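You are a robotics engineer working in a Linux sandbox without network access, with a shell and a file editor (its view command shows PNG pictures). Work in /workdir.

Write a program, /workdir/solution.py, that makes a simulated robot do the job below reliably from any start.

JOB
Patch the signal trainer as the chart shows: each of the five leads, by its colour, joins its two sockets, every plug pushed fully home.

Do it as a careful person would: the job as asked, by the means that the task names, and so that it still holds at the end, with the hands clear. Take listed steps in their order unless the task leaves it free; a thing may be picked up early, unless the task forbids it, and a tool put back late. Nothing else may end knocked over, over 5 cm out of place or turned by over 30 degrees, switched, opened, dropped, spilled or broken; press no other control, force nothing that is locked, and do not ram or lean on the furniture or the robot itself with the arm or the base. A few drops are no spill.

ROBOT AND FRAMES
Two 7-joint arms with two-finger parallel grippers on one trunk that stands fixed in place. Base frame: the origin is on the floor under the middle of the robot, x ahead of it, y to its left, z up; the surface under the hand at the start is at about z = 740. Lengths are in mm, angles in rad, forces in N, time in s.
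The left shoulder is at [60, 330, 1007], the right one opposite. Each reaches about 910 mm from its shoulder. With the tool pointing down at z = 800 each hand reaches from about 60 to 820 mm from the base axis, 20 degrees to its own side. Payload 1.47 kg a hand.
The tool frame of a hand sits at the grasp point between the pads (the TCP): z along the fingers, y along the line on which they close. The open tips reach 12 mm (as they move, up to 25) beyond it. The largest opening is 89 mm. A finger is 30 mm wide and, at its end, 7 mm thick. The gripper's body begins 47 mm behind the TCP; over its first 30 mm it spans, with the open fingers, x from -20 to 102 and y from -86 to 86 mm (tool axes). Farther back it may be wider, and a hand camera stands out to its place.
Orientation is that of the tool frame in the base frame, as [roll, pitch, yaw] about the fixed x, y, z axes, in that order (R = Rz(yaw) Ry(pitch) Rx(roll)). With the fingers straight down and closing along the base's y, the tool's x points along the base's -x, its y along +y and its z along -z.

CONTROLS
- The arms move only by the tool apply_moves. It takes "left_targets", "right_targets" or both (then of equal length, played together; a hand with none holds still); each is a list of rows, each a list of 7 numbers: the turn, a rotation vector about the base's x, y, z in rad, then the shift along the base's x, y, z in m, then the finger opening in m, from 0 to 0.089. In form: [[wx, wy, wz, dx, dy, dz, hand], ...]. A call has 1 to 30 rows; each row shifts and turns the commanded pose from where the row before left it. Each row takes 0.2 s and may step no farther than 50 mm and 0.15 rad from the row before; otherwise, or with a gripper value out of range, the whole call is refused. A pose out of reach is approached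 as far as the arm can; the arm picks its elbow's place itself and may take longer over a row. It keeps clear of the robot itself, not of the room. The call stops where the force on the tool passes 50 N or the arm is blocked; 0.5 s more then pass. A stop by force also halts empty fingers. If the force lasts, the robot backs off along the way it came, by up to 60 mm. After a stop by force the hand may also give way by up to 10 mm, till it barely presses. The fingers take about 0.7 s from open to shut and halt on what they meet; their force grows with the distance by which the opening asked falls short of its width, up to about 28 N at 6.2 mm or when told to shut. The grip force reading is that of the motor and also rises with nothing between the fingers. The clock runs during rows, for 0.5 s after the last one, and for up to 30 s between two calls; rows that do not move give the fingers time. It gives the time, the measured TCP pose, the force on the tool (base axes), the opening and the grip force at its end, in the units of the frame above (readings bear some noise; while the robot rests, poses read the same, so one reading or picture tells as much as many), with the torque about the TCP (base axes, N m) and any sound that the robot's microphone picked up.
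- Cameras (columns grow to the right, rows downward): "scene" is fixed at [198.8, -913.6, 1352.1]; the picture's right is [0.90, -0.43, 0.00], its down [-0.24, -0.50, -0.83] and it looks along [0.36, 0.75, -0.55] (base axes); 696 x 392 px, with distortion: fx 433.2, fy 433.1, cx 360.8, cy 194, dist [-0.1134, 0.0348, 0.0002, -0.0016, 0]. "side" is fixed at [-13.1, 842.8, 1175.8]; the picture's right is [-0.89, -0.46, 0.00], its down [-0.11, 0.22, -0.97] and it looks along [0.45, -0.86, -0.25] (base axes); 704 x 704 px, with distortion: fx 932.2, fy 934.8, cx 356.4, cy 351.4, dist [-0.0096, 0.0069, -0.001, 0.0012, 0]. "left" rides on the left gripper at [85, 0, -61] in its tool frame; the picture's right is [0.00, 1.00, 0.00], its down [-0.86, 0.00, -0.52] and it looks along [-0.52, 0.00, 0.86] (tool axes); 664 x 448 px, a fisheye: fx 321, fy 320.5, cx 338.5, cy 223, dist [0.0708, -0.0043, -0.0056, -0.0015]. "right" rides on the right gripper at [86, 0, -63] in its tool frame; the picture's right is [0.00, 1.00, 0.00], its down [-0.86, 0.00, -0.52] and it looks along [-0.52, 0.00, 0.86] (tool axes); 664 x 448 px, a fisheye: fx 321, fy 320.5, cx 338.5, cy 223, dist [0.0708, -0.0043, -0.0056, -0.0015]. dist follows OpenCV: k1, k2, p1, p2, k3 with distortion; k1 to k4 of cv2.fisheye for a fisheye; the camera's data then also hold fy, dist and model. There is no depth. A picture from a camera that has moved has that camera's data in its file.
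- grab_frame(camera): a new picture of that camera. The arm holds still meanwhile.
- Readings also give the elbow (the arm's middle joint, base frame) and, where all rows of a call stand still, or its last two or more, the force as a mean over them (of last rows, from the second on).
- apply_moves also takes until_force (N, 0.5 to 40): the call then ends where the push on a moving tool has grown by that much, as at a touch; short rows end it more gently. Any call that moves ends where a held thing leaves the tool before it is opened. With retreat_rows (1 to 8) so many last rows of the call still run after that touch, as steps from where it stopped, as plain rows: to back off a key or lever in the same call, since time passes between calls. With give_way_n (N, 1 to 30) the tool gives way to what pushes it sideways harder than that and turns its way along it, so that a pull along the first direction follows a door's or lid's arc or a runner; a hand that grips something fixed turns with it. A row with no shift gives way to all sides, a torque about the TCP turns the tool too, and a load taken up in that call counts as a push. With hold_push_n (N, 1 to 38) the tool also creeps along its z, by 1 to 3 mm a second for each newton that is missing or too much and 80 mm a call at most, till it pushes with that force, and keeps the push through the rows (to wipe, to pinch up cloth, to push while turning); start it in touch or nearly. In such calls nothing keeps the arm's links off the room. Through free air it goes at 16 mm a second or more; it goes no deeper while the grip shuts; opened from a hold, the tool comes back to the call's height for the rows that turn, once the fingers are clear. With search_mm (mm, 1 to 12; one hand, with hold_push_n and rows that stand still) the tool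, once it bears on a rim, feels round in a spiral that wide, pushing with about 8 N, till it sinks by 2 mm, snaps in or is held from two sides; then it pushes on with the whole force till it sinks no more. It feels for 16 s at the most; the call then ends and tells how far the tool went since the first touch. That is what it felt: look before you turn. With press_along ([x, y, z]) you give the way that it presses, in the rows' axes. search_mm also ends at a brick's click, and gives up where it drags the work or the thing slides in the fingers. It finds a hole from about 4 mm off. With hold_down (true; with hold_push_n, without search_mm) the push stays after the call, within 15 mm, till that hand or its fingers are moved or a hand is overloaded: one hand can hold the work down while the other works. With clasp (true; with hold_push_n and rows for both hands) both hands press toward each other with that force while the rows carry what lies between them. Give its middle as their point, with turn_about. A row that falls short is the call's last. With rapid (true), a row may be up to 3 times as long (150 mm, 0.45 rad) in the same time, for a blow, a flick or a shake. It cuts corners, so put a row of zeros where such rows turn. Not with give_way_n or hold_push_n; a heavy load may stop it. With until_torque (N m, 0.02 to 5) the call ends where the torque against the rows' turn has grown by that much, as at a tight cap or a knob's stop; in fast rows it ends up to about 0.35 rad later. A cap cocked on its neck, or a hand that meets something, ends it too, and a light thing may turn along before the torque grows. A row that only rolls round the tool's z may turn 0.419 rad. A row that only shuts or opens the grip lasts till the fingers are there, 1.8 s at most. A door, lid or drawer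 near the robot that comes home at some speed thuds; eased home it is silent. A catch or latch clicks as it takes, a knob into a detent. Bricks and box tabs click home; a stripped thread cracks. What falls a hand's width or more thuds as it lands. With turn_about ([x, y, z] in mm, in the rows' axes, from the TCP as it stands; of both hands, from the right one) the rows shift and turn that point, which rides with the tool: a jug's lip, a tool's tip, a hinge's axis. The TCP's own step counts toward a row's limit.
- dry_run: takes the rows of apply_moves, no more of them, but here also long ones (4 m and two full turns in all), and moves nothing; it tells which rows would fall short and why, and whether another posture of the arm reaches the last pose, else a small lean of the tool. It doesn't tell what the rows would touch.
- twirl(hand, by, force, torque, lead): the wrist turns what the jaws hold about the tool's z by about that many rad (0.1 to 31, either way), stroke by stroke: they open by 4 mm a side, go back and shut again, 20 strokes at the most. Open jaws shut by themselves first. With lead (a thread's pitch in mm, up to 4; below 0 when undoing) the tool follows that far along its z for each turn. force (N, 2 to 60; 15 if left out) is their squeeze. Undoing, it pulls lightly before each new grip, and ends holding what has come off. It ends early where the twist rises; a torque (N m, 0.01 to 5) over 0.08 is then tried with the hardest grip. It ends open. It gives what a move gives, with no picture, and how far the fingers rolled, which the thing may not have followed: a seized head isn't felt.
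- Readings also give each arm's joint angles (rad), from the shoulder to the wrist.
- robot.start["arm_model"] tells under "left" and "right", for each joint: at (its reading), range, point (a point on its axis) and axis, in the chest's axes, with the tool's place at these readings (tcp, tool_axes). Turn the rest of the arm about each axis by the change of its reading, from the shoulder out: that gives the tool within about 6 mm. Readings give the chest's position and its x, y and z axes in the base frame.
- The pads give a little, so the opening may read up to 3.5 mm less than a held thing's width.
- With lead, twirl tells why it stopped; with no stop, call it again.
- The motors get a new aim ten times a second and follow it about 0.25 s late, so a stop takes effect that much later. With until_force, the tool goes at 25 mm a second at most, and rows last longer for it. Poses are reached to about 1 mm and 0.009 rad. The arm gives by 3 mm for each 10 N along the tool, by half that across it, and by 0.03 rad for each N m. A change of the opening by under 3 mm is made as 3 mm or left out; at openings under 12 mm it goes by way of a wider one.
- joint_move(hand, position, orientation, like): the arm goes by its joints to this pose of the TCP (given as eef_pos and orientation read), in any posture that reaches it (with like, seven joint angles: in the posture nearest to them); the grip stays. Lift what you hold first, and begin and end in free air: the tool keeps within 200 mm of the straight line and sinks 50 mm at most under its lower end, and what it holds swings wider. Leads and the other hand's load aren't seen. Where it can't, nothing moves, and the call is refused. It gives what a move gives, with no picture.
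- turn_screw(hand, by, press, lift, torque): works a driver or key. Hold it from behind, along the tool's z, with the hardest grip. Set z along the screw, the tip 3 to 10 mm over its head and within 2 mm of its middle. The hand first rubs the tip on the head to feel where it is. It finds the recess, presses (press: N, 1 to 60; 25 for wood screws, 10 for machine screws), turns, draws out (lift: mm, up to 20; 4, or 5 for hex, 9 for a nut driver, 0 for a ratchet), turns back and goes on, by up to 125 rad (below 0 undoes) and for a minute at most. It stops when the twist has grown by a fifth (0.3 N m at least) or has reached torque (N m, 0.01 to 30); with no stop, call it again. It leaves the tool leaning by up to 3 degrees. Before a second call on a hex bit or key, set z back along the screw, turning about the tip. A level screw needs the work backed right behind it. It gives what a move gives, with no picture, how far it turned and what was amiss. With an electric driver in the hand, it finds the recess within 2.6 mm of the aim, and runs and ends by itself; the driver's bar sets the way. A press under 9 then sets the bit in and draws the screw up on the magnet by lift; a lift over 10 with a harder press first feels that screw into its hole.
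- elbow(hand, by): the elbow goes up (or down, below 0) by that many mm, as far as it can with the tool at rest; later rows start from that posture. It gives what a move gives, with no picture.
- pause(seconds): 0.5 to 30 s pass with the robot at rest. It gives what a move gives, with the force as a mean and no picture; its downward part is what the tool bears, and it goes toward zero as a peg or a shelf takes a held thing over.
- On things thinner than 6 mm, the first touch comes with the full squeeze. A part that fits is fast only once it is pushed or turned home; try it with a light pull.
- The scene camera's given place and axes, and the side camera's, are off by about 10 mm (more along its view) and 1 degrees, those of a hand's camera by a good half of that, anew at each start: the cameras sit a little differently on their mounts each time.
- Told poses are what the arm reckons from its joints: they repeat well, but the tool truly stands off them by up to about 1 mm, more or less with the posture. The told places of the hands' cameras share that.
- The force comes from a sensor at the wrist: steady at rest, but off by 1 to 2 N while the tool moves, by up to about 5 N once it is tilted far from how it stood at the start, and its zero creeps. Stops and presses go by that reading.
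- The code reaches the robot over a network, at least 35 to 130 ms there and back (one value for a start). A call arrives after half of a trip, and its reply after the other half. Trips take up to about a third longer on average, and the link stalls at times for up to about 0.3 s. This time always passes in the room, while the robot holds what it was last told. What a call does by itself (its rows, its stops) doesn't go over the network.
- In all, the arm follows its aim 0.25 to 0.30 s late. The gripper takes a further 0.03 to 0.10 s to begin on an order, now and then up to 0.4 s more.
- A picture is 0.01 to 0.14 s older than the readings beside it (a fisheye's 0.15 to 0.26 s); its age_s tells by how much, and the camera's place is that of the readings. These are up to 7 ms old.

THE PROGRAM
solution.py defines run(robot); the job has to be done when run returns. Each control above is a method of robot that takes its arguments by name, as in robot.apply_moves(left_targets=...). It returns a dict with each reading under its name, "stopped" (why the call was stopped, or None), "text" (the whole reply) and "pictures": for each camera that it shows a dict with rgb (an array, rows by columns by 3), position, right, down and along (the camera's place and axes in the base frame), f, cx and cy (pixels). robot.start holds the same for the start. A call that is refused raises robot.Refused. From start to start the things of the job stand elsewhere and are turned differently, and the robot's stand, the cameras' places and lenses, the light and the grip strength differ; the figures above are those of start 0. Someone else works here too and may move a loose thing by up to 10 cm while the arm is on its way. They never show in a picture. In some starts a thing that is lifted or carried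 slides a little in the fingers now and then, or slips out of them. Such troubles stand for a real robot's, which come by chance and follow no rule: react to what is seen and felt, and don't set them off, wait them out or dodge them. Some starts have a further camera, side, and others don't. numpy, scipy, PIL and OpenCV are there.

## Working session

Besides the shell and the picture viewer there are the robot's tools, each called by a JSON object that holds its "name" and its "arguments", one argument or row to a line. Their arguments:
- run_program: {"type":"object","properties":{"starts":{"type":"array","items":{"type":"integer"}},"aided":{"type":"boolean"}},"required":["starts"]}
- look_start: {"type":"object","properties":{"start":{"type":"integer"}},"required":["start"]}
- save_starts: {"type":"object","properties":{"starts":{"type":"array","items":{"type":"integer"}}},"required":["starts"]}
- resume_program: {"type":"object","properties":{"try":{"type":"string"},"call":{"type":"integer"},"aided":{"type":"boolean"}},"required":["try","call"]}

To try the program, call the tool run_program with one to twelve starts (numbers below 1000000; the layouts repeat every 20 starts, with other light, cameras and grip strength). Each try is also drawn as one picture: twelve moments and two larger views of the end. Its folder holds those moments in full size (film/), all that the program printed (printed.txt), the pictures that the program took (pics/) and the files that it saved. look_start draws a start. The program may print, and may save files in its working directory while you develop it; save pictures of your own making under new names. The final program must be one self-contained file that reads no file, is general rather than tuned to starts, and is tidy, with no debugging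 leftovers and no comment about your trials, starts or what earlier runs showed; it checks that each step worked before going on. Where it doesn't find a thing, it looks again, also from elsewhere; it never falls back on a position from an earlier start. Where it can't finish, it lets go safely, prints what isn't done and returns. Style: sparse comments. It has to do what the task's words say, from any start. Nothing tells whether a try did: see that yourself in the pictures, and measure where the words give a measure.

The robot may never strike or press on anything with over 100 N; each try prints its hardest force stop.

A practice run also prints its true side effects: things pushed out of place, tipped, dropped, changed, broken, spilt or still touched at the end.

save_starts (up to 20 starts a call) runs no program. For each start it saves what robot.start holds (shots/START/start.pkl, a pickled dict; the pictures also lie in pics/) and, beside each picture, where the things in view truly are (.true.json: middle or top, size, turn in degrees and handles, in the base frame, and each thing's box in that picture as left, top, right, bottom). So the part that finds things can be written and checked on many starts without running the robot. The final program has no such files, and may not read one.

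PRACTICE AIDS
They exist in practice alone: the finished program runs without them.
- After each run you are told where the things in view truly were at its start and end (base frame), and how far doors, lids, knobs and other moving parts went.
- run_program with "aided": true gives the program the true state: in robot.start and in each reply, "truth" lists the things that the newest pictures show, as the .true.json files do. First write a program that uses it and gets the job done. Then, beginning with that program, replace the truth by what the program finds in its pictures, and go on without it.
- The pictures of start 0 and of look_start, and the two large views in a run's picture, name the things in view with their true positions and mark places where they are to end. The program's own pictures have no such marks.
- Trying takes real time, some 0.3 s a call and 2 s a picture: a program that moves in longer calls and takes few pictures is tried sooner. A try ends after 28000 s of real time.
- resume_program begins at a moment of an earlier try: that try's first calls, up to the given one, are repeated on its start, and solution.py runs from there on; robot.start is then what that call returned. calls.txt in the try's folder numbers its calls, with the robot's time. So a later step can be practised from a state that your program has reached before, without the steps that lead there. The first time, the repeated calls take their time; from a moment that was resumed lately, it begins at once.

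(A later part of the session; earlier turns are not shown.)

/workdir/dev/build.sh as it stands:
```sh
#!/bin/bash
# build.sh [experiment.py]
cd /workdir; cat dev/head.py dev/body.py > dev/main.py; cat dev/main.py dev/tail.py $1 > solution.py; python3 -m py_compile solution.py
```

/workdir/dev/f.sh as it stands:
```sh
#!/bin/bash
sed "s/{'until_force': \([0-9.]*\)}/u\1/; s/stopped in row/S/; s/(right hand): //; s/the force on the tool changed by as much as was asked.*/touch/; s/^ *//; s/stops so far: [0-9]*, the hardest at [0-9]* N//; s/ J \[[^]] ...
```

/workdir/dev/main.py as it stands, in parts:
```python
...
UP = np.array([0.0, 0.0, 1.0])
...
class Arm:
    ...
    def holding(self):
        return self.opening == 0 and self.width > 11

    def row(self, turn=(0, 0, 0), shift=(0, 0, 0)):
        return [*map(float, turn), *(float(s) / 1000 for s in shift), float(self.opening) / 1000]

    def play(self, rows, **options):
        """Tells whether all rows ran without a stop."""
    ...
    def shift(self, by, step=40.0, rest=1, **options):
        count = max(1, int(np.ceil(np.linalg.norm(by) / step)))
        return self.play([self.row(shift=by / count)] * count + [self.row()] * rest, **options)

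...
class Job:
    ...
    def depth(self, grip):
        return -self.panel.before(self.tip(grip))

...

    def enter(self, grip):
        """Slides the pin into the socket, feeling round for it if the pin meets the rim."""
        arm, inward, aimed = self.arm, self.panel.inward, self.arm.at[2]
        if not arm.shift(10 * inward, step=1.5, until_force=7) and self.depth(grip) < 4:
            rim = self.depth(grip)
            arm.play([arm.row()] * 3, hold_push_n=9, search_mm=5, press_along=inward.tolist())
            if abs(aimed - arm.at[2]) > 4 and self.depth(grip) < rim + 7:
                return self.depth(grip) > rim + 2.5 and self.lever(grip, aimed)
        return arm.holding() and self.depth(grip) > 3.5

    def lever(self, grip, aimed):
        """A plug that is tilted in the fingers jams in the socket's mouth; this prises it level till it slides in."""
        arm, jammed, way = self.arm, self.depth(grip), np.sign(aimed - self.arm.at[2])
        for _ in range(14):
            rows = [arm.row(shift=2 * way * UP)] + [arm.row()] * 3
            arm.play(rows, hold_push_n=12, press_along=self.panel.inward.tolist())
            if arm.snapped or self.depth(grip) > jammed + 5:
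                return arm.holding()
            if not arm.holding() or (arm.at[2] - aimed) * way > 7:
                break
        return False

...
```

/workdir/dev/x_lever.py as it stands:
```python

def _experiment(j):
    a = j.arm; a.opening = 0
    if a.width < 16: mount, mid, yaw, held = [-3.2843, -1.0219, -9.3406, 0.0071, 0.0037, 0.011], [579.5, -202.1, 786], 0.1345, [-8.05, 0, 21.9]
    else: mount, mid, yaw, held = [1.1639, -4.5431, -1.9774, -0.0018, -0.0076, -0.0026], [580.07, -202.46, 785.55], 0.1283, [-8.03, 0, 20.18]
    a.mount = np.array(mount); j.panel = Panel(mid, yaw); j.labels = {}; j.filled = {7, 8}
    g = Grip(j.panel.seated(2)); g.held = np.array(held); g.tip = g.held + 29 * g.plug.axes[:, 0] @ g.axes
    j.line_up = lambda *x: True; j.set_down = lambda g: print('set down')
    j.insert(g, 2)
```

```bash
cd /workdir; cp dev/main.py solution.py; for d in runs/047* runs/048*; do echo $d; cat $d/log.txt | dev/f.sh 135 | sed "s/{'hold_push_n': 12}/L/; s/Grip(.*)//"; done
```

```text
runs/047_start21059
> insert   2
> enter  
#1 t300 r n8 [525.5 -85.6 805.9] F [-0.8  0.7 -0.1] w 14.3 u7 S 6 touch
#2 t317 r n3 [525.9 -87.6 811.8] F [-8.3 -0.1  0.2] w 14.3 {'hold_push_n': 9, 'search_mm': 5} the right tool went since the first touch
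< enter = False  
#3 t319 r n7 [511.5 -94.1 812.5] F [-0.7  0.6 -0.1] w 14.3  
#4 t320 r n3 [511.6 -94.1 812.5] F [-0.6  0.6  0.1] w 24.3  
#5 t321 r n2 [506.2 -95.2 885.2] F [-0.2  0.3  0.2] w 24.3  
< insert = None  
END set() {'red': 0, 'blue': 0, 'yellow': 0, 'green': 0, 'white': 0}
runs/048_start20019
> insert   2
> enter  
#1 t226 r n8 [529.8 -85.  805.5] F [-0.1 -0.1 -0.8] w 17.3 u7 S 8 touch
#2 t244 r n3 [533.4 -84.6 811.8] F [-7.7 -1.2 -0.1] w 17.3 {'hold_push_n': 9, 'search_mm': 5} the right tool went since the first touch
> lever   805.30
#3 t245 r n4 [533.5 -84.5 811.9] F [-12.   -9.8   5. ] w 17.3 L 
#4 t246 r n4 [533.4 -84.5 811.7] F [-10.8  -9.2   7.4] w 17.3 L 
#5 t248 r n4 [533.3 -84.4 811.6] F [-11.8 -10.6  10.8] w 17.3 L 
#6 t249 r n4 [533.2 -84.3 811.4] F [-10.7 -10.4  13.3] w 17.3 L 
#7 t250 r n4 [534.  -84.2 804.4] F [-8.3 -8.3  9.2] w 14.4 L 
#8 t252 r n4 [535.1 -84.  804.1] F [-10.8  -9.    7. ] w 14.4 L 
#9 t253 r n4 [535.4 -83.8 803.7] F [-11.6 -10.3  10.4] w 14.4 L 
#10 t254 r n4 [535.7 -83.8 803.4] F [-10.   -9.6  11.6] w 14.4 L 
#11 t256 r n4 [540.4 -83.3 801.3] F [-6.  -8.  11.1] w 14.4 L 
< lever = True  
< enter = True  
> push_home   [-0.2 -0.2 -0.6]
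#12 t257 r n2 [541.2 -83.1 801.2] F [-8.3 -8.8 10.9] w 14.4  
#13 t259 r n7 [543.3 -82.9 801.3] F [-6.1 -5.9  8.3] w 14.4  
#14 t260 r n3 [543.3 -83.  801.4] F [-7.  -4.3  6.3] w 14.4  
#15 t261 r n3 [543.5 -83.2 801.5] F [-9.2 -3.5  5. ] w 14.4  
#16 t263 r n7 [546.1 -83.  801.1] F [-6.8 -2.6  4.8] w 14.4  heard: snap
#17 t264 r n3 [546.6 -82.8 801.2] F [-9.  -4.6  5.5] w 14.4  
#18 t266 r n7 [547.1 -82.9 801.2] F [-14.7  -5.5   7.1] w 14.4  
#19 t267 r n2 [547.  -82.8 800.9] F [-3.5 -4.4  6.8] w 14.4  
< push_home = None True 
#20 t269 r n3 [546.9 -82.9 800.9] F [ 0.   0.  -0.4] w 24.0  
#21 t270 r n3 [539.  -82.5 881. ] F [ 0.4 -0.2 -0.6] w 24.0  
> secure  2 True
#22 t271 r n2 [538.7 -82.  880.7] F [ 0.1 -0.2 -0.5] w 24.0  
#23 PIC 0 secure
< track_panel = [0, 1, 3, 4, 5, 6, 9, 10] [ 579.6 -202.2  785.5] 7.33  
< standing_proud 2 = 0.00  
< secure = None  
< insert = None  
END {2} {'red': 0, 'blue': 0, 'yellow': 0, 'green': 0, 'white': 0}
```

```bash
cd /workdir; python3 - <<'E'
b=open('dev/body.py').read()
i=b.index('    def enter(self, grip):'); j=b.index('    def lever(self, grip, aimed):')
b=b[:i]+'''    def enter(self, grip):
        """Slides the pin into the socket; if it meets the rim it feels round, then also lower and higher."""
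        arm, inward, aimed = self.arm, self.panel.inward, self.arm.at
        if arm.shift(10 * inward, step=1.5, until_force=7) or self.depth(grip) > 4:
            return arm.holding()
        rim = self.depth(grip)
        for offset in 0, -7, 7:
            if offset:
                arm.shift(-5 * inward)
                arm.shift(aimed - 2 * inward + offset * UP - arm.at)
                arm.shift(12 * inward, step=1.5, until_force=7)
            arm.play([arm.row()] * 3, hold_push_n=9, search_mm=5, press_along=inward.tolist())
            if not arm.holding():
                break
            if self.depth(grip) > min(rim + 2.5, 5):
                jammed = abs(aimed[2] - arm.at[2]) > 4 and self.depth(grip) < rim + 7
                return self.lever(grip, aimed[2]) if jammed else True
        return False

'''+b[j:]
open('dev/body.py','w').write(b)
E
dev/build.sh dev/x_lever.py; awk 'length>120' dev/main.py
```

```text
(no output)
```

{"name": "resume_program", "arguments": {
  "try": "040_start21059",
  "call": 148
}}

```text
start 21059: the program ran to its end; ended at 360 s after 27 calls; force stops 0; side effects: none; picture: runs/049_start21059/film.png
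truly, at the start (base frame, mm): red patch lead middle [511.0, -122.0, 743.0]; red patch plug middle [516.0, 66.0, 747.0], turned -5.0 degrees; red patch plug middle [505.0, -310.0, 747.0], turned 178.0 degrees; blue patch lead middle [520.0, -265.0, 743.0]; blue patch plug middle [525.0, -77.0, 747.0], turned -173.0 degrees; blue patch plug middle [516.0, -453.0, 747.0], turned -10.0 degrees; yellow patch lead middle [373.0, -230.0, 743.0]; yellow patch plug middle [373.0, -42.0, 747.0], turned -19.0 degrees; yellow patch plug middle [373.0, -418.0, 747.0], turned -165.0 degrees; green patch lead middle [428.0, -221.0, 743.0]; green patch plug middle [430.0, -33.0, 747.0], turned 179.0 degrees; green patch plug middle [427.0, -409.0, 747.0], turned 5.0 degrees; white patch lead middle [321.0, -213.0, 743.0]; white patch plug middle [306.0, -26.0, 747.0], turned 9.0 degrees; white patch plug middle [334.0, -401.0, 747.0], turned 178.0 degrees; brass thumb nut middle [369.0, 68.0, 747.0], turned -90.0 degrees
truly, at the end (base frame, mm): red patch lead middle [477.0, -152.0, 756.0]; red patch plug middle [507.0, 16.0, 747.0], turned -18.0 degrees; red patch plug middle [577.0, -256.0, 786.0], turned 105.0 degrees; blue patch lead middle [544.0, -161.0, 765.0]; blue patch plug middle [554.0, -82.0, 786.0], turned -82.0 degrees; blue patch plug middle [581.0, -290.0, 786.0], turned 108.0 degrees; yellow patch lead middle [373.0, -230.0, 743.0]; yellow patch plug middle [373.0, -42.0, 747.0], turned -19.0 degrees; yellow patch plug middle [373.0, -418.0, 747.0], turned -165.0 degrees; green patch lead middle [428.0, -221.0, 743.0]; green patch plug middle [430.0, -33.0, 747.0], turned 176.0 degrees; green patch plug middle [427.0, -409.0, 747.0], turned 8.0 degrees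; white patch lead middle [321.0, -213.0, 743.0]; white patch plug middle [306.0, -26.0, 747.0], turned 9.0 degrees; white patch plug middle [334.0, -401.0, 747.0], turned 178.0 degrees; signal trainer middle [634.0, -195.0, 795.0], turned -83.0 degrees
1 [0, 0, 0, 0, 0]
```

```bash
cd /workdir; cp dev/final_046.py solution.py; for d in runs/049*; do echo $d; cat $d/log.txt | sed 's/the right tool went since the first touch//; s/{.hold_push_n.: 9, .search_mm.: 5}/search/' | dev/f.sh 135 | sed "s/{'hold_push_n': 12}/L/; s/Grip(.*)//"; done
```

```text
runs/049_start21059
> insert   2
> enter  
#1 t300 r n8 [525.5 -85.6 805.9] F [-0.8  0.7 -0.1] w 14.3 u7 S 6 touch
#2 t317 r n3 [525.9 -87.6 811.8] F [-8.3 -0.1  0.2] w 14.3 search : [0.4, -2.3, 5.4]
#3 t318 r n2 [526.5 -91.2 812.7] F [-1.8  0.6 -0.1] w 14.3  
#4 t319 r n2 [520.6 -87.2 799.4] F [-0.5  0.6  0. ] w 14.3  
#5 t321 r n10 [529.6 -85.4 798.6] F [-6.5 -0.9 -1.4] w 14.3 u7 
#6 t329 r n3 [530.1 -86.3 799.5] F [-8.4 -1.1 -0.1] w 14.3 search : [0.5, -0.9, 1.3] | S 3 it sank and bears again, or is held from two
> lever   807.00
#7 t331 r n4 [530.3 -86.2 799.9] F [-10.9  -2.4   1.3] w 14.3 L 
#8 t332 r n4 [530.4 -86.3 800. ] F [-11.4  -2.   -0.4] w 14.3 L 
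#9 t334 r n4 [530.9 -86.4 800.4] F [-11.3  -1.5  -3.4] w 14.3 L 
#10 t335 r n4 [531.  -86.4 800.6] F [-10.5  -0.8  -6.8] w 14.3 L 
#11 t336 r n4 [531.2 -86.4 800.8] F [-11.1  -0.1  -9.5] w 14.3 L 
#12 t338 r n4 [531.3 -86.3 801.3] F [-11.9  -0.3 -10.8] w 14.3 L 
#13 t339 r n4 [531.8 -86.1 803.3] F [-11.7  -0.  -11.9] w 14.3 L 
#14 t341 r n4 [532.3 -85.9 805.4] F [-11.3  -0.1 -11.2] w 14.3 L 
#15 t342 r n4 [536.8 -85.3 808.3] F [ -8.5   1.2 -11.1] w 14.3 L 
< lever = True  
< enter = True  
> push_home   [-0.5  0.7 -0.3]
#16 t343 r n2 [537.7 -85.1 808.4] F [-12.6  -0.4  -8.8] w 14.3  
#17 t345 r n7 [539.6 -84.6 808.5] F [-11.    0.6  -7.9] w 14.3  
#18 t347 r n7 [540.6 -84.2 808.5] F [-14.6  -1.9  -3.7] w 14.3  
#19 t349 r n7 [542.1 -84.1 808.5] F [-12.8  -0.9  -4.5] w 14.3  
#20 t351 r n7 [543.4 -83.8 808.5] F [-13.5  -1.1  -2.3] w 14.3  heard: snap
#21 t353 r n7 [544.1 -83.6 808.5] F [-15.3  -2.1  -0.1] w 14.3  
#22 t355 r n7 [544.3 -83.6 808.6] F [-18.9  -3.3   1.6] w 14.3  
#23 t356 r n2 [544.2 -83.8 808.7] F [ -0.7   3.7 -11.2] w 14.3  
< push_home = None True 
#24 t358 r n3 [544.2 -83.8 808.7] F [-0.6  0.6  0.1] w 24.3  
#25 t359 r n2 [544.9 -84.4 892. ] F [-0.6  0.3  0. ] w 24.3  
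> secure  2 True
#26 t360 r n2 [545.2 -84.3 891.9] F [-0.4  0.3  0.2] w 24.3  
#27 PIC 0 secure
< track_panel = [0, 1, 3, 4, 5, 6, 9, 10] [ 579.  -202.1  786. ] 7.47  
< standing_proud 2 = 0.00  
< secure = None  
< insert = None  
END {2} {'red': 0, 'blue': 0, 'yellow': 0, 'green': 0, 'white': 0}
```

```bash
cd /workdir; dev/build.sh; cp dev/main.py solution.py; cp dev/main.py dev/final_050.py; python3 -m pyflakes solution.py 2>&1 | head; python3 -c "import solution; print('ok')"; grep -n "open(\|pickle\|truth\|print(" solution.py; diff dev/final_040.py solution.py | grep '^>' | cut -c3-
```

```text
python3.13: No module named pyflakes
ok
1120:            print('The panel of the trainer was not found.')
1141:        print(f'Stopped early: {error!r}')
1145:            print(f'Not done: the {colour} lead is not plugged home at both ends.')
    pieces, hidden = [], 0
    while 10 * len(pieces) < length and hidden < 5:
        match, way = cord_from(view, plug.colour, at, yaw, 0.8)
        yaw, hidden = (way, 0) if match > 0.25 else (yaw, hidden + 1)
    return pieces[:len(pieces) - hidden]
    def lost(self):
        """The plugged-in ends of the leads whose loose plug is nowhere to be seen."""
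        in_sight = {p.colour for p in self.lying}
        return [p for p in self.seated() if self.missing(p.colour) and p.colour not in in_sight]

        def gentle(spot):
            # A cord that is drawn tight or wound round the plug keeps a kink.
            slack = end is None or np.linalg.norm(spot.place([-40, 0, 0]) - end) < LEAD_SPAN - 80
            return slack and abs(self.arm.spin_to(spot.at, spot.yaw + grip.turn)) < np.pi

        bare = np.maximum(view.share('table'), cv2.dilate(view.share(plug.colour), np.ones((7, 7))) > 0.4)
        footprint = lattice(np.arange(-26, 17, 2), np.arange(-21, 22, 1.5), [-PLUG_HALF])
            inside = 70 < self.panel.before(spot.at) < 250 and self.panel.along(spot.at) > -200
            if (inside and gentle(spot) and all(np.linalg.norm(spot.at - at) > 50 for at in self.barred)
        """Draws a lead's lost plug into the open, if possible before other cords are laid over it."""
        if self.lying and self.tries[seated.colour] > 7:
            return False
        pulled = self.drag(trace_cord(self.overview, seated, 340)[:9:-1], 90, self.overview)
        self.tries[seated.colour] += pulled
        return pulled
        """Slides the pin into the socket; if it meets the rim it feels round, then also lower and higher."""
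        arm, inward, aimed = self.arm, self.panel.inward, self.arm.at
        if arm.shift(10 * inward, step=1.5, until_force=7) or self.depth(grip) > 4:
            return arm.holding()
        rim = self.depth(grip)
        for offset in 0, -7, 7:
            if offset:
                arm.shift(-5 * inward)
                arm.shift(aimed - 2 * inward + offset * UP - arm.at)
                arm.shift(12 * inward, step=1.5, until_force=7)
            if not arm.holding():
                break
            if self.depth(grip) > min(rim + 2.5, 5):
                jammed = abs(aimed[2] - arm.at[2]) > 4 and self.depth(grip) < rim + 7
                return self.lever(grip, aimed[2]) if jammed else True
        return False

    def lever(self, grip, aimed):
        """A plug that is tilted in the fingers jams in the socket's mouth; this prises it level till it slides in."""
        arm, jammed, way = self.arm, self.depth(grip), np.sign(aimed - self.arm.at[2])
        for _ in range(14):
            rows = [arm.row(shift=2 * way * UP)] + [arm.row()] * 3
            arm.play(rows, hold_push_n=12, press_along=self.panel.inward.tolist())
            if arm.snapped or self.depth(grip) > jammed + 5:
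                return arm.holding()
            if not arm.holding() or (arm.at[2] - aimed) * way > 7:
                break
        return False
            aside *= np.linalg.norm(relief + aside) < 6
    def sticks(self):
        """Whether the plug stays behind under a light pull."""
        arm = self.arm
        return not (arm.holding() and arm.shift(-8 * self.panel.inward, step=1, until_force=4))

            if arm.snapped or self.depth(grip) > 8 and self.sticks():
    def patch_all(self):
        self.survey()
        while len(self.filled) < 10 and sum(self.tries.values()) < MOST_TRIES:
            if not any(self.haul_in(plug) for plug in self.lost()):
                if not self.lying:
                    return
                self.patch_one(*self.choose())
            self.survey()

            self.patch_all()
```

{"name": "run_program", "arguments": {
  "starts": [23000,23001,23002,23003,23004,23005,23006,23007,23008,23009]
}}

```text
start 23000: the program ran to its end; ended at 805 s after 393 calls; force stops 0; side effects: none; picture: runs/050_start23000/film.png
truly, at the start (base frame, mm): red patch lead middle [484.0, -252.0, 743.0]; red patch plug middle [478.0, -64.0, 747.0], turned -32.0 degrees; red patch plug middle [499.0, -438.0, 747.0], turned -147.0 degrees; blue patch lead middle [503.0, -242.0, 744.0]; blue patch plug middle [512.0, -63.0, 747.0], turned -151.0 degrees; blue patch plug middle [463.0, -417.0, 747.0], turned -122.0 degrees; yellow patch lead middle [390.0, -176.0, 743.0]; yellow patch plug middle [415.0, 11.0, 747.0], turned 4.0 degrees; yellow patch plug middle [366.0, -362.0, 747.0], turned 155.0 degrees; green patch lead middle [408.0, -276.0, 743.0]; green patch plug middle [420.0, -89.0, 747.0],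 turned 138.0 degrees; green patch plug middle [401.0, -464.0, 747.0], turned 33.0 degrees; white patch lead middle [320.0, -231.0, 743.0]; white patch plug middle [330.0, -44.0, 747.0], turned 2.0 degrees; white patch plug middle [310.0, -419.0, 747.0], turned 171.0 degrees; brass thumb nut middle [369.0, 18.0, 747.0], turned -90.0 degrees
truly, at the end (base frame, mm): red patch lead middle [512.0, -211.0, 764.0]; red patch plug middle [547.0, -123.0, 786.0], turned -80.0 degrees; red patch plug middle [573.0, -331.0, 786.0], turned 99.0 degrees; blue patch lead middle [518.0, -252.0, 764.0]; blue patch plug middle [552.0, -157.0, 786.0], turned -81.0 degrees; blue patch plug middle [577.0, -366.0, 786.0], turned 99.0 degrees; yellow patch lead middle [461.0, -255.0, 765.0]; yellow patch plug middle [560.0, -227.0, 786.0], turned 58.0 degrees; yellow patch plug middle [564.0, -262.0, 786.0], turned 140.0 degrees; green patch lead middle [478.0, -359.0, 763.0]; green patch plug middle [568.0, -296.0, 786.0], turned 75.0 degrees; green patch plug middle [581.0, -401.0, 786.0], turned 171.0 degrees; white patch lead middle [486.0, -462.0, 765.0]; white patch plug middle [585.0, -435.0, 786.0], turned -7.0 degrees; white patch plug middle [590.0, -470.0, 786.0], turned -118.0 degrees; signal trainer middle [631.0, -271.0, 795.0], turned -83.0 degrees

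start 23001: the program ran to its end; ended at 718 s after 368 calls; force stops 0; side effects: none; picture: runs/050_start23001/film.png
truly, at the start (base frame, mm): red patch lead middle [512.0, -228.0, 743.0]; red patch plug middle [515.0, -40.0, 747.0], turned -4.0 degrees; red patch plug middle [508.0, -416.0, 747.0], turned 178.0 degrees; blue patch lead middle [452.0, -216.0, 743.0]; blue patch plug middle [453.0, -28.0, 747.0], turned -172.0 degrees; blue patch plug middle [452.0, -404.0, 747.0], turned -9.0 degrees; yellow patch lead middle [373.0, -230.0, 743.0]; yellow patch plug middle [373.0, -42.0, 747.0], turned -19.0 degrees; yellow patch plug middle [373.0, -418.0, 747.0], turned -165.0 degrees; green patch lead middle [408.0, -226.0, 743.0]; green patch plug middle [408.0, -38.0, 747.0], turned 179.0 degrees; green patch plug middle [408.0, -414.0, 747.0], turned 5.0 degrees; white patch lead middle [332.0, -157.0, 743.0]; white patch plug middle [327.0, 31.0, 747.0], turned 6.0 degrees; white patch plug middle [336.0, -345.0, 747.0], turned 175.0 degrees; brass thumb nut middle [369.0, 68.0, 747.0], turned -90.0 degrees
truly, at the end (base frame, mm): red patch lead middle [473.0, -151.0, 766.0]; red patch plug middle [552.0, -38.0, 786.0], turned -85.0 degrees; red patch plug middle [567.0, -247.0, 786.0], turned -94.0 degrees; blue patch lead middle [517.0, -166.0, 765.0]; blue patch plug middle [554.0, -73.0, 786.0], turned -83.0 degrees; blue patch plug middle [570.0, -282.0, 786.0], turned 97.0 degrees; yellow patch lead middle [460.0, -168.0, 765.0]; yellow patch plug middle [559.0, -142.0, 786.0], turned -1.0 degrees; yellow patch plug middle [562.0, -177.0, 786.0], turned 100.0 degrees; green patch lead middle [471.0, -271.0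, 763.0]; green patch plug middle [565.0, -212.0, 786.0], turned -37.0 degrees; green patch plug middle [572.0, -317.0, 786.0], turned 135.0 degrees; white patch lead middle [474.0, -374.0, 765.0]; white patch plug middle [575.0, -352.0, 786.0], turned -41.0 degrees; white patch plug middle [577.0, -387.0, 786.0], turned -112.0 degrees; signal trainer middle [628.0, -190.0, 795.0], turned -86.0 degrees

start 23002: the program ran to its end; ended at 720 s after 378 calls; force stops 0; side effects: none; picture: runs/050_start23002/film.png
truly, at the start (base frame, mm): red patch lead middle [627.0, -235.0, 743.0]; red patch plug middle [632.0, -47.0, 747.0], turned -5.0 degrees; red patch plug middle [622.0, -423.0, 747.0], turned 178.0 degrees; blue patch lead middle [554.0, -210.0, 743.0]; blue patch plug middle [567.0, -23.0, 747.0], turned -175.0 degrees; blue patch plug middle [542.0, -398.0, 747.0], turned -12.0 degrees; yellow patch lead middle [473.0, -230.0, 743.0]; yellow patch plug middle [473.0, -42.0, 747.0], turned -19.0 degrees; yellow patch plug middle [473.0, -418.0, 747.0], turned -165.0 degrees; green patch lead middle [510.0, -230.0, 743.0]; green patch plug middle [510.0, -42.0, 747.0], turned -156.0 degrees; green patch plug middle [510.0, -418.0, 747.0], turned -20.0 degrees; white patch lead middle [432.0, -227.0, 743.0]; white patch plug middle [431.0, -39.0, 747.0], turned 5.0 degrees; white patch plug middle [432.0, -415.0, 747.0], turned 174.0 degrees; brass thumb nut middle [469.0, 68.0, 747.0], turned -90.0 degrees
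truly, at the end (base frame, mm): red patch lead middle [610.0, -136.0, 763.0]; red patch plug middle [708.0, -42.0, 786.0], turned -97.0 degrees; red patch plug middle [680.0, -250.0, 786.0], turned -107.0 degrees; blue patch lead middle [606.0, -169.0, 764.0]; blue patch plug middle [704.0, -77.0, 786.0], turned -51.0 degrees; blue patch plug middle [675.0, -285.0, 786.0], turned -135.0 degrees; yellow patch lead middle [590.0, -148.0, 769.0]; yellow patch plug middle [694.0, -146.0, 786.0], turned -22.0 degrees; yellow patch plug middle [689.0, -181.0, 786.0], turned -114.0 degrees; green patch lead middle [600.0, -226.0, 771.0]; green patch plug middle [685.0, -216.0, 786.0], turned -31.0 degrees; green patch plug middle [671.0, -320.0, 786.0], turned 91.0 degrees; white patch lead middle [563.0, -356.0, 765.0]; white patch plug middle [666.0, -354.0, 786.0], turned -105.0 degrees; white patch plug middle [661.0, -389.0, 786.0], turned -172.0 degrees; signal trainer middle [752.0, -207.0, 795.0], turned -98.0 degrees

start 23003: the program ran to its end; ended at 758 s after 394 calls; force stops 0; side effects: none; picture: runs/050_start23003/film.png
truly, at the start (base frame, mm): red patch lead middle [625.0, -148.0, 743.0]; red patch plug middle [665.0, 35.0, 747.0], turned -9.0 degrees; red patch plug middle [584.0, -332.0, 747.0], turned 0.0 degrees; blue patch lead middle [572.0, -251.0, 743.0]; blue patch plug middle [564.0, -63.0, 747.0], turned 109.0 degrees; blue patch plug middle [582.0, -439.0, 747.0], turned 92.0 degrees; yellow patch lead middle [453.0, -132.0, 743.0]; yellow patch plug middle [424.0, 54.0, 747.0], turned 11.0 degrees; yellow patch plug middle [480.0, -318.0, 747.0], turned -177.0 degrees; green patch lead middle [506.0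, -213.0, 743.0]; green patch plug middle [508.0, -25.0, 747.0], turned 178.0 degrees; green patch plug middle [504.0, -401.0, 747.0], turned 5.0 degrees; white patch lead middle [411.0, -218.0, 743.0]; white patch plug middle [419.0, -30.0, 747.0], turned 2.0 degrees; white patch plug middle [403.0, -406.0, 747.0], turned 172.0 degrees; brass thumb nut middle [469.0, 68.0, 747.0], turned -90.0 degrees
truly, at the end (base frame, mm): red patch lead middle [576.0, -199.0, 763.0]; red patch plug middle [652.0, -87.0, 786.0], turned -10.0 degrees; red patch plug middle [671.0, -297.0, 786.0], turned 158.0 degrees; blue patch lead middle [621.0, -215.0, 765.0]; blue patch plug middle [655.0, -122.0, 786.0], turned -82.0 degrees; blue patch plug middle [674.0, -331.0, 786.0], turned 99.0 degrees; yellow patch lead middle [562.0, -218.0, 765.0]; yellow patch plug middle [661.0, -192.0, 786.0], turned 28.0 degrees; yellow patch plug middle [664.0, -227.0, 786.0], turned 110.0 degrees; green patch lead middle [575.0, -321.0, 763.0]; green patch plug middle [668.0, -262.0, 786.0], turned -46.0 degrees; green patch plug middle [677.0, -366.0, 786.0], turned -159.0 degrees; white patch lead middle [580.0, -425.0, 765.0]; white patch plug middle [681.0, -401.0, 786.0], turned -174.0 degrees; white patch plug middle [684.0, -436.0, 786.0], turned 121.0 degrees; signal trainer middle [731.0, -238.0, 795.0], turned -85.0 degrees

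start 23004: the program ran to its end; ended at 761 s after 387 calls; force stops 0; side effects: none; picture: runs/050_start23004/film.png
truly, at the start (base frame, mm): red patch lead middle [479.0, -165.0, 743.0]; red patch plug middle [502.0, 22.0, 747.0], turned -10.0 degrees; red patch plug middle [454.0, -351.0, 747.0], turned 172.0 degrees; blue patch lead middle [396.0, -185.0, 743.0]; blue patch plug middle [397.0, 3.0, 747.0], turned -172.0 degrees; blue patch plug middle [395.0, -373.0, 747.0], turned -9.0 degrees; yellow patch lead middle [326.0, -206.0, 743.0]; yellow patch plug middle [328.0, -18.0, 747.0], turned 3.0 degrees; yellow patch plug middle [324.0, -394.0, 747.0], turned 173.0 degrees; green patch lead middle [361.0, -185.0, 743.0]; green patch plug middle [365.0, 2.0, 747.0], turned 178.0 degrees; green patch plug middle [357.0, -373.0, 747.0], turned 4.0 degrees; white patch lead middle [270.0, -229.0, 743.0]; white patch plug middle [292.0, -42.0, 747.0], turned -2.0 degrees; white patch plug middle [248.0, -416.0, 747.0], turned 167.0 degrees; iron yoke middle [409.0, 100.0, 753.0], turned -90.0 degrees
truly, at the end (base frame, mm): red patch lead middle [459.0, -118.0, 766.0]; red patch plug middle [553.0, -20.0, 786.0], turned -22.0 degrees; red patch plug middle [538.0, -229.0, 786.0], turned -113.0 degrees; blue patch lead middle [497.0, -141.0, 765.0]; blue patch plug middle [551.0, -55.0, 786.0], turned -92.0 degrees; blue patch plug middle [535.0, -264.0, 786.0], turned 88.0 degrees; yellow patch lead middle [443.0, -131.0, 765.0]; yellow patch plug middle [545.0, -124.0, 786.0], turned 52.0 degrees; yellow patch plug middle [543.0, -159.0, 786.0], turned 105.0 degrees; green patch lead middle [459.0, -210.0, 766.0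]; green patch plug middle [540.0, -194.0, 786.0], turned -74.0 degrees; green patch plug middle [532.0, -299.0, 786.0], turned 95.0 degrees; white patch lead middle [427.0, -343.0, 764.0]; white patch plug middle [530.0, -334.0, 786.0], turned -8.0 degrees; white patch plug middle [527.0, -369.0, 786.0], turned 103.0 degrees; signal trainer middle [606.0, -182.0, 795.0], turned -94.0 degrees

start 23005: the program ran to its end; ended at 797 s after 409 calls; force stops 0; side effects: none; picture: runs/050_start23005/film.png
truly, at the start (base frame, mm): red patch lead middle [554.0, -148.0, 743.0]; red patch plug middle [583.0, 38.0, 747.0], turned 65.0 degrees; red patch plug middle [541.0, -335.0, 747.0], turned 128.0 degrees; blue patch lead middle [524.0, -264.0, 743.0]; blue patch plug middle [553.0, -78.0, 747.0], turned 143.0 degrees; blue patch plug middle [497.0, -450.0, 747.0], turned 64.0 degrees; yellow patch lead middle [373.0, -230.0, 743.0]; yellow patch plug middle [373.0, -42.0, 747.0], turned -19.0 degrees; yellow patch plug middle [373.0, -418.0, 747.0], turned -165.0 degrees; green patch lead middle [410.0, -223.0, 743.0]; green patch plug middle [405.0, -35.0, 747.0], turned -179.0 degrees; green patch plug middle [416.0, -410.0, 747.0], turned 7.0 degrees; white patch lead middle [314.0, -181.0, 743.0]; white patch plug middle [300.0, 7.0, 747.0], turned 9.0 degrees; white patch plug middle [328.0, -368.0, 747.0], turned 178.0 degrees; brass thumb nut middle [369.0, 68.0, 747.0], turned -90.0 degrees
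truly, at the end (base frame, mm): red patch lead middle [529.0, -147.0, 763.0]; red patch plug middle [613.0, -43.0, 786.0], turned -3.0 degrees; red patch plug middle [614.0, -253.0, 786.0], turned -102.0 degrees; blue patch lead middle [543.0, -177.0, 761.0]; blue patch plug middle [614.0, -78.0, 786.0], turned -90.0 degrees; blue patch plug middle [615.0, -288.0, 786.0], turned 93.0 degrees; yellow patch lead middle [516.0, -152.0, 769.0]; yellow patch plug middle [614.0, -148.0, 786.0], turned -83.0 degrees; yellow patch plug middle [614.0, -183.0, 786.0], turned 124.0 degrees; green patch lead middle [537.0, -239.0, 769.0]; green patch plug middle [614.0, -218.0, 786.0], turned 88.0 degrees; green patch plug middle [615.0, -323.0, 786.0], turned 130.0 degrees; white patch lead middle [513.0, -374.0, 764.0]; white patch plug middle [615.0, -358.0, 786.0], turned -2.0 degrees; white patch plug middle [615.0, -393.0, 786.0], turned -106.0 degrees; signal trainer middle [679.0, -201.0, 795.0], turned -90.0 degrees

start 23006: the program ran to its end; ended at 760 s after 385 calls; force stops 0; side effects: none; picture: runs/050_start23006/film.png
truly, at the start (base frame, mm): red patch lead middle [535.0, -203.0, 743.0]; red patch plug middle [537.0, -15.0, 747.0], turned -4.0 degrees; red patch plug middle [533.0, -391.0, 747.0], turned 179.0 degrees; blue patch lead middle [493.0, -194.0, 743.0]; blue patch plug middle [490.0, -6.0, 747.0], turned -170.0 degrees; blue patch plug middle [497.0, -382.0, 747.0], turned -7.0 degrees; yellow patch lead middle [421.0, -182.0, 743.0]; yellow patch plug middle [417.0, 6.0, 747.0], turned 4.0 degrees; yellow patch plug middle [425.0, -370.0, 747.0], turned 175.0 degrees; green patch lead middle [460.0, -230.0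, 743.0]; green patch plug middle [460.0, -42.0, 747.0], turned -156.0 degrees; green patch plug middle [460.0, -418.0, 747.0], turned -20.0 degrees; white patch lead middle [379.0, -211.0, 743.0]; white patch plug middle [364.0, -24.0, 747.0], turned 9.0 degrees; white patch plug middle [393.0, -399.0, 747.0], turned 178.0 degrees; signal trainer middle [656.0, -231.0, 795.0], turned -100.0 degrees
truly, at the end (base frame, mm): red patch lead middle [516.0, -152.0, 766.0]; red patch plug middle [620.0, -64.0, 786.0], turned -80.0 degrees; red patch plug middle [583.0, -271.0, 786.0], turned 170.0 degrees; blue patch lead middle [556.0, -179.0, 765.0]; blue patch plug middle [614.0, -99.0, 786.0], turned -97.0 degrees; blue patch plug middle [576.0, -305.0, 786.0], turned 83.0 degrees; yellow patch lead middle [499.0, -163.0, 765.0]; yellow patch plug middle [601.0, -168.0, 786.0], turned -76.0 degrees; yellow patch plug middle [595.0, -202.0, 786.0], turned 100.0 degrees; green patch lead middle [507.0, -244.0, 766.0]; green patch plug middle [589.0, -236.0, 786.0], turned -90.0 degrees; green patch plug middle [570.0, -340.0, 786.0], turned 85.0 degrees; white patch lead middle [461.0, -371.0, 765.0]; white patch plug middle [564.0, -374.0, 786.0], turned -89.0 degrees; white patch plug middle [557.0, -409.0, 786.0], turned 132.0 degrees; signal trainer middle [656.0, -231.0, 795.0], turned -100.0 degrees

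start 23007: the program ran to its end; ended at 804 s after 387 calls; force stops 0; side effects: none; picture: runs/050_start23007/film.png
truly, at the start (base frame, mm): red patch lead middle [501.0, -308.0, 743.0]; red patch plug middle [481.0, -121.0, 747.0], turned 3.0 degrees; red patch plug middle [520.0, -495.0, 747.0], turned -175.0 degrees; blue patch lead middle [448.0, -279.0, 743.0]; blue patch plug middle [446.0, -91.0, 747.0], turned -170.0 degrees; blue patch plug middle [452.0, -467.0, 747.0], turned -7.0 degrees; yellow patch lead middle [373.0, -330.0, 743.0]; yellow patch plug middle [373.0, -142.0, 747.0], turned -19.0 degrees; yellow patch plug middle [373.0, -518.0, 747.0], turned -165.0 degrees; green patch lead middle [407.0, -329.0, 743.0]; green patch plug middle [405.0, -141.0, 747.0], turned 179.0 degrees; green patch plug middle [409.0, -517.0, 747.0], turned 6.0 degrees; white patch lead middle [311.0, -268.0, 743.0]; white patch plug middle [310.0, -80.0, 747.0], turned 5.0 degrees; white patch plug middle [310.0, -456.0, 747.0], turned 174.0 degrees; brass thumb nut middle [369.0, -32.0, 747.0], turned -90.0 degrees
truly, at the end (base frame, mm): red patch lead middle [512.0, -275.0, 764.0]; red patch plug middle [544.0, -189.0, 786.0], turned -82.0 degrees; red patch plug middle [564.0, -398.0, 786.0], turned 99.0 degrees; blue patch lead middle [472.0, -335.0, 766.0]; blue patch plug middle [547.0, -223.0, 786.0], turned 71.0 degrees; blue patch plug middle [567.0, -432.0, 786.0], turned -99.0 degrees; yellow patch lead middle [455.0, -321.0, 765.0]; yellow patch plug middle [554.0, -293.0, 786.0], turned -25.0 degrees; yellow patch plug middle [557.0, -328.0, 786.0], turned 161.0 degrees; green patch lead middle [469.0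, -423.0, 763.0]; green patch plug middle [561.0, -363.0, 786.0], turned 49.0 degrees; green patch plug middle [571.0, -467.0, 786.0], turned -144.0 degrees; white patch lead middle [474.0, -527.0, 765.0]; white patch plug middle [574.0, -502.0, 786.0], turned -25.0 degrees; white patch plug middle [577.0, -537.0, 786.0], turned 143.0 degrees; signal trainer middle [624.0, -339.0, 795.0], turned -85.0 degrees

start 23008: the program ran to its end; ended at 854 s after 411 calls; force stops 0; side effects: none; picture: runs/050_start23008/film.png
truly, at the start (base frame, mm): red patch lead middle [615.0, -239.0, 743.0]; red patch plug middle [622.0, -51.0, 747.0], turned -8.0 degrees; red patch plug middle [604.0, -426.0, 747.0], turned 170.0 degrees; blue patch lead middle [562.0, -306.0, 744.0]; blue patch plug middle [607.0, -124.0, 747.0], turned 179.0 degrees; blue patch plug middle [503.0, -483.0, 747.0], turned -72.0 degrees; yellow patch lead middle [423.0, -330.0, 743.0]; yellow patch plug middle [423.0, -142.0, 747.0], turned -19.0 degrees; yellow patch plug middle [423.0, -518.0, 747.0], turned -165.0 degrees; green patch lead middle [531.0, -354.0, 743.0]; green patch plug middle [515.0, -176.0, 747.0], turned -57.0 degrees; green patch plug middle [544.0, -534.0, 747.0], turned -29.0 degrees; white patch lead middle [380.0, -310.0, 743.0]; white patch plug middle [387.0, -122.0, 747.0], turned 3.0 degrees; white patch plug middle [373.0, -497.0, 747.0], turned 171.0 degrees; brass thumb nut middle [419.0, -32.0, 747.0], turned -90.0 degrees
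truly, at the end (base frame, mm): red patch lead middle [610.0, -228.0, 761.0]; red patch plug middle [653.0, -144.0, 786.0], turned -86.0 degrees; red patch plug middle [653.0, -354.0, 786.0], turned 94.0 degrees; blue patch lead middle [612.0, -268.0, 765.0]; blue patch plug middle [653.0, -179.0, 786.0], turned -88.0 degrees; blue patch plug middle [653.0, -389.0, 786.0], turned 93.0 degrees; yellow patch lead middle [551.0, -267.0, 765.0]; yellow patch plug middle [653.0, -249.0, 786.0], turned -27.0 degrees; yellow patch plug middle [653.0, -284.0, 786.0], turned 112.0 degrees; green patch lead middle [555.0, -371.0, 764.0]; green patch plug middle [653.0, -319.0, 786.0], turned -48.0 degrees; green patch plug middle [653.0, -424.0, 786.0], turned -170.0 degrees; white patch lead middle [551.0, -475.0, 765.0]; white patch plug middle [653.0, -459.0, 786.0], turned -84.0 degrees; white patch plug middle [653.0, -494.0, 786.0], turned 167.0 degrees; signal trainer middle [718.0, -302.0, 795.0], turned -90.0 degrees

start 23009: the program ran to its end; ended at 747 s after 389 calls; force stops 0; side effects: none; picture: runs/050_start23009/film.png
truly, at the start (base frame, mm): red patch lead middle [592.0, -235.0, 743.0]; red patch plug middle [579.0, -47.0, 747.0], turned 1.0 degrees; red patch plug middle [605.0, -422.0, 747.0], turned -177.0 degrees; blue patch lead middle [548.0, -210.0, 743.0]; blue patch plug middle [546.0, -22.0, 747.0], turned -171.0 degrees; blue patch plug middle [551.0, -398.0, 747.0], turned -8.0 degrees; yellow patch lead middle [473.0, -230.0, 743.0]; yellow patch plug middle [473.0, -42.0, 747.0], turned -19.0 degrees; yellow patch plug middle [473.0, -418.0, 747.0], turned -165.0 degrees; green patch lead middle [510.0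, -205.0, 743.0]; green patch plug middle [512.0, -17.0, 747.0], turned 179.0 degrees; green patch plug middle [509.0, -393.0, 747.0], turned 5.0 degrees; white patch lead middle [408.0, -217.0, 743.0]; white patch plug middle [416.0, -29.0, 747.0], turned 2.0 degrees; white patch plug middle [400.0, -405.0, 747.0], turned 171.0 degrees; brass thumb nut middle [469.0, 68.0, 747.0], turned -90.0 degrees
truly, at the end (base frame, mm): red patch lead middle [568.0, -186.0, 763.0]; red patch plug middle [630.0, -64.0, 786.0], turned 78.0 degrees; red patch plug middle [649.0, -273.0, 786.0], turned 137.0 degrees; blue patch lead middle [594.0, -194.0, 762.0]; blue patch plug middle [633.0, -99.0, 786.0], turned 14.0 degrees; blue patch plug middle [652.0, -308.0, 786.0], turned 111.0 degrees; yellow patch lead middle [540.0, -197.0, 765.0]; yellow patch plug middle [640.0, -169.0, 786.0], turned 68.0 degrees; yellow patch plug middle [643.0, -204.0, 786.0], turned 120.0 degrees; green patch lead middle [554.0, -299.0, 763.0]; green patch plug middle [646.0, -238.0, 786.0], turned 70.0 degrees; green patch plug middle [656.0, -343.0, 786.0], turned 139.0 degrees; white patch lead middle [559.0, -402.0, 765.0]; white patch plug middle [659.0, -378.0, 786.0], turned 63.0 degrees; white patch plug middle [662.0, -413.0, 786.0], turned 140.0 degrees; signal trainer middle [709.0, -215.0, 795.0], turned -85.0 degrees
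```

```bash
cd /workdir; cat > dev/seat.py <<'E'
import sys,numpy as np
want=[1,7,2,8,4,5,6,9,10,11]
for l in sys.stdin:
    v=list(map(float,l.split()))
    if not v: continue
    P=np.array(v[1:21]).reshape(10,2); c=np.array(v[21:23]); left=np.linalg.svd(P-P.mean(0))[2][0]; left*=np.sign(left[1]); inw=np.array([left[1],-left[0]])
    k=5.5-(P-c)@left/35; d=(c-P)@inw
    print(int(v[0]),'sockets ok' if (np.round(k)==want).all() else k.round(1),'off %.1f mm'%(np.abs(k-want).max()*35),'from trainer middle %.1f..%.1f'%(d.min(),d.max()))
E
python3 dev/seat.py <<'E'
23000 547 -123 573 -331 552 -157 577 -366 560 -227 564 -262 568 -296 581 -401 585 -435 590 -470 631 -271
23001 552 -38 567 -247 554 -73 570 -282 559 -142 562 -177 565 -212 572 -317 575 -352 577 -387 628 -190
23002 708 -42 680 -250 704 -77 675 -285 694 -146 689 -181 685 -216 671 -320 666 -354 661 -389 752 -207
23003 652 -87 671 -297 655 -122 674 -331 661 -192 664 -227 668 -262 677 -366 681 -401 684 -436 731 -238
23004 553 -20 538 -229 551 -55 535 -264 545 -124 543 -159 540 -194 532 -299 530 -334 527 -369 606 -182
23005 613 -43 614 -253 614 -78 615 -288 614 -148 614 -183 614 -218 615 -323 615 -358 615 -393 679 -201
23006 620 -64 583 -271 614 -99 576 -305 601 -168 595 -202 589 -236 570 -340 564 -374 557 -409 656 -231
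23007 544 -189 564 -398 547 -223 567 -432 554 -293 557 -328 561 -363 571 -467 574 -502 577 -537 624 -339
23008 653 -144 653 -354 653 -179 653 -389 653 -249 653 -284 653 -319 653 -424 653 -459 653 -494 718 -302
23009 630 -64 649 -273 633 -99 652 -308 640 -169 643 -204 646 -238 656 -343 659 -378 662 -413 709 -215
E
for d in runs/050*; do echo $d printed:$(wc -c < $d/printed.txt) snaps:$(grep -ci snap $d/calls.txt) thud:$(grep -ci thud $d/calls.txt) left:$(grep -ci "left the" $d/calls.txt); done; tail -3 runs/050_start23000/calls.txt | cut -c1-200; cmp solution.py dev/final_050.py && echo same
```

```text
23000 sockets ok off 0.5 mm from trainer middle 64.6..65.6
23001 sockets ok off 0.4 mm from trainer middle 64.4..65.3
23002 sockets ok off 0.4 mm from trainer middle 65.0..65.9
23003 sockets ok off 0.7 mm from trainer middle 64.8..65.7
23004 sockets ok off 0.8 mm from trainer middle 64.3..65.2
23005 sockets ok off 0.8 mm from trainer middle 64.4..65.3
23006 sockets ok off 0.6 mm from trainer middle 64.7..65.5
23007 sockets ok off 0.5 mm from trainer middle 65.0..65.7
23008 sockets ok off 0.5 mm from trainer middle 65.0..65.0
23009 sockets ok off 0.5 mm from trainer middle 64.5..65.3
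runs/050_start23000 printed:0 snaps:0 thud:0 left:0
runs/050_start23001 printed:0 snaps:0 thud:0 left:0
runs/050_start23002 printed:0 snaps:0 thud:0 left:0
runs/050_start23003 printed:0 snaps:0 thud:0 left:0
runs/050_start23004 printed:0 snaps:0 thud:0 left:0
runs/050_start23005 printed:0 snaps:0 thud:0 left:0
runs/050_start23006 printed:0 snaps:0 thud:0 left:0
runs/050_start23007 printed:0 snaps:0 thud:0 left:0
runs/050_start23008 printed:0 snaps:0 thud:0 left:0
runs/050_start23009 printed:0 snaps:0 thud:0 left:0
391 801.8 s grab_frame
392 804.5 s apply_moves
393 804.6 s grab_frame
same
```

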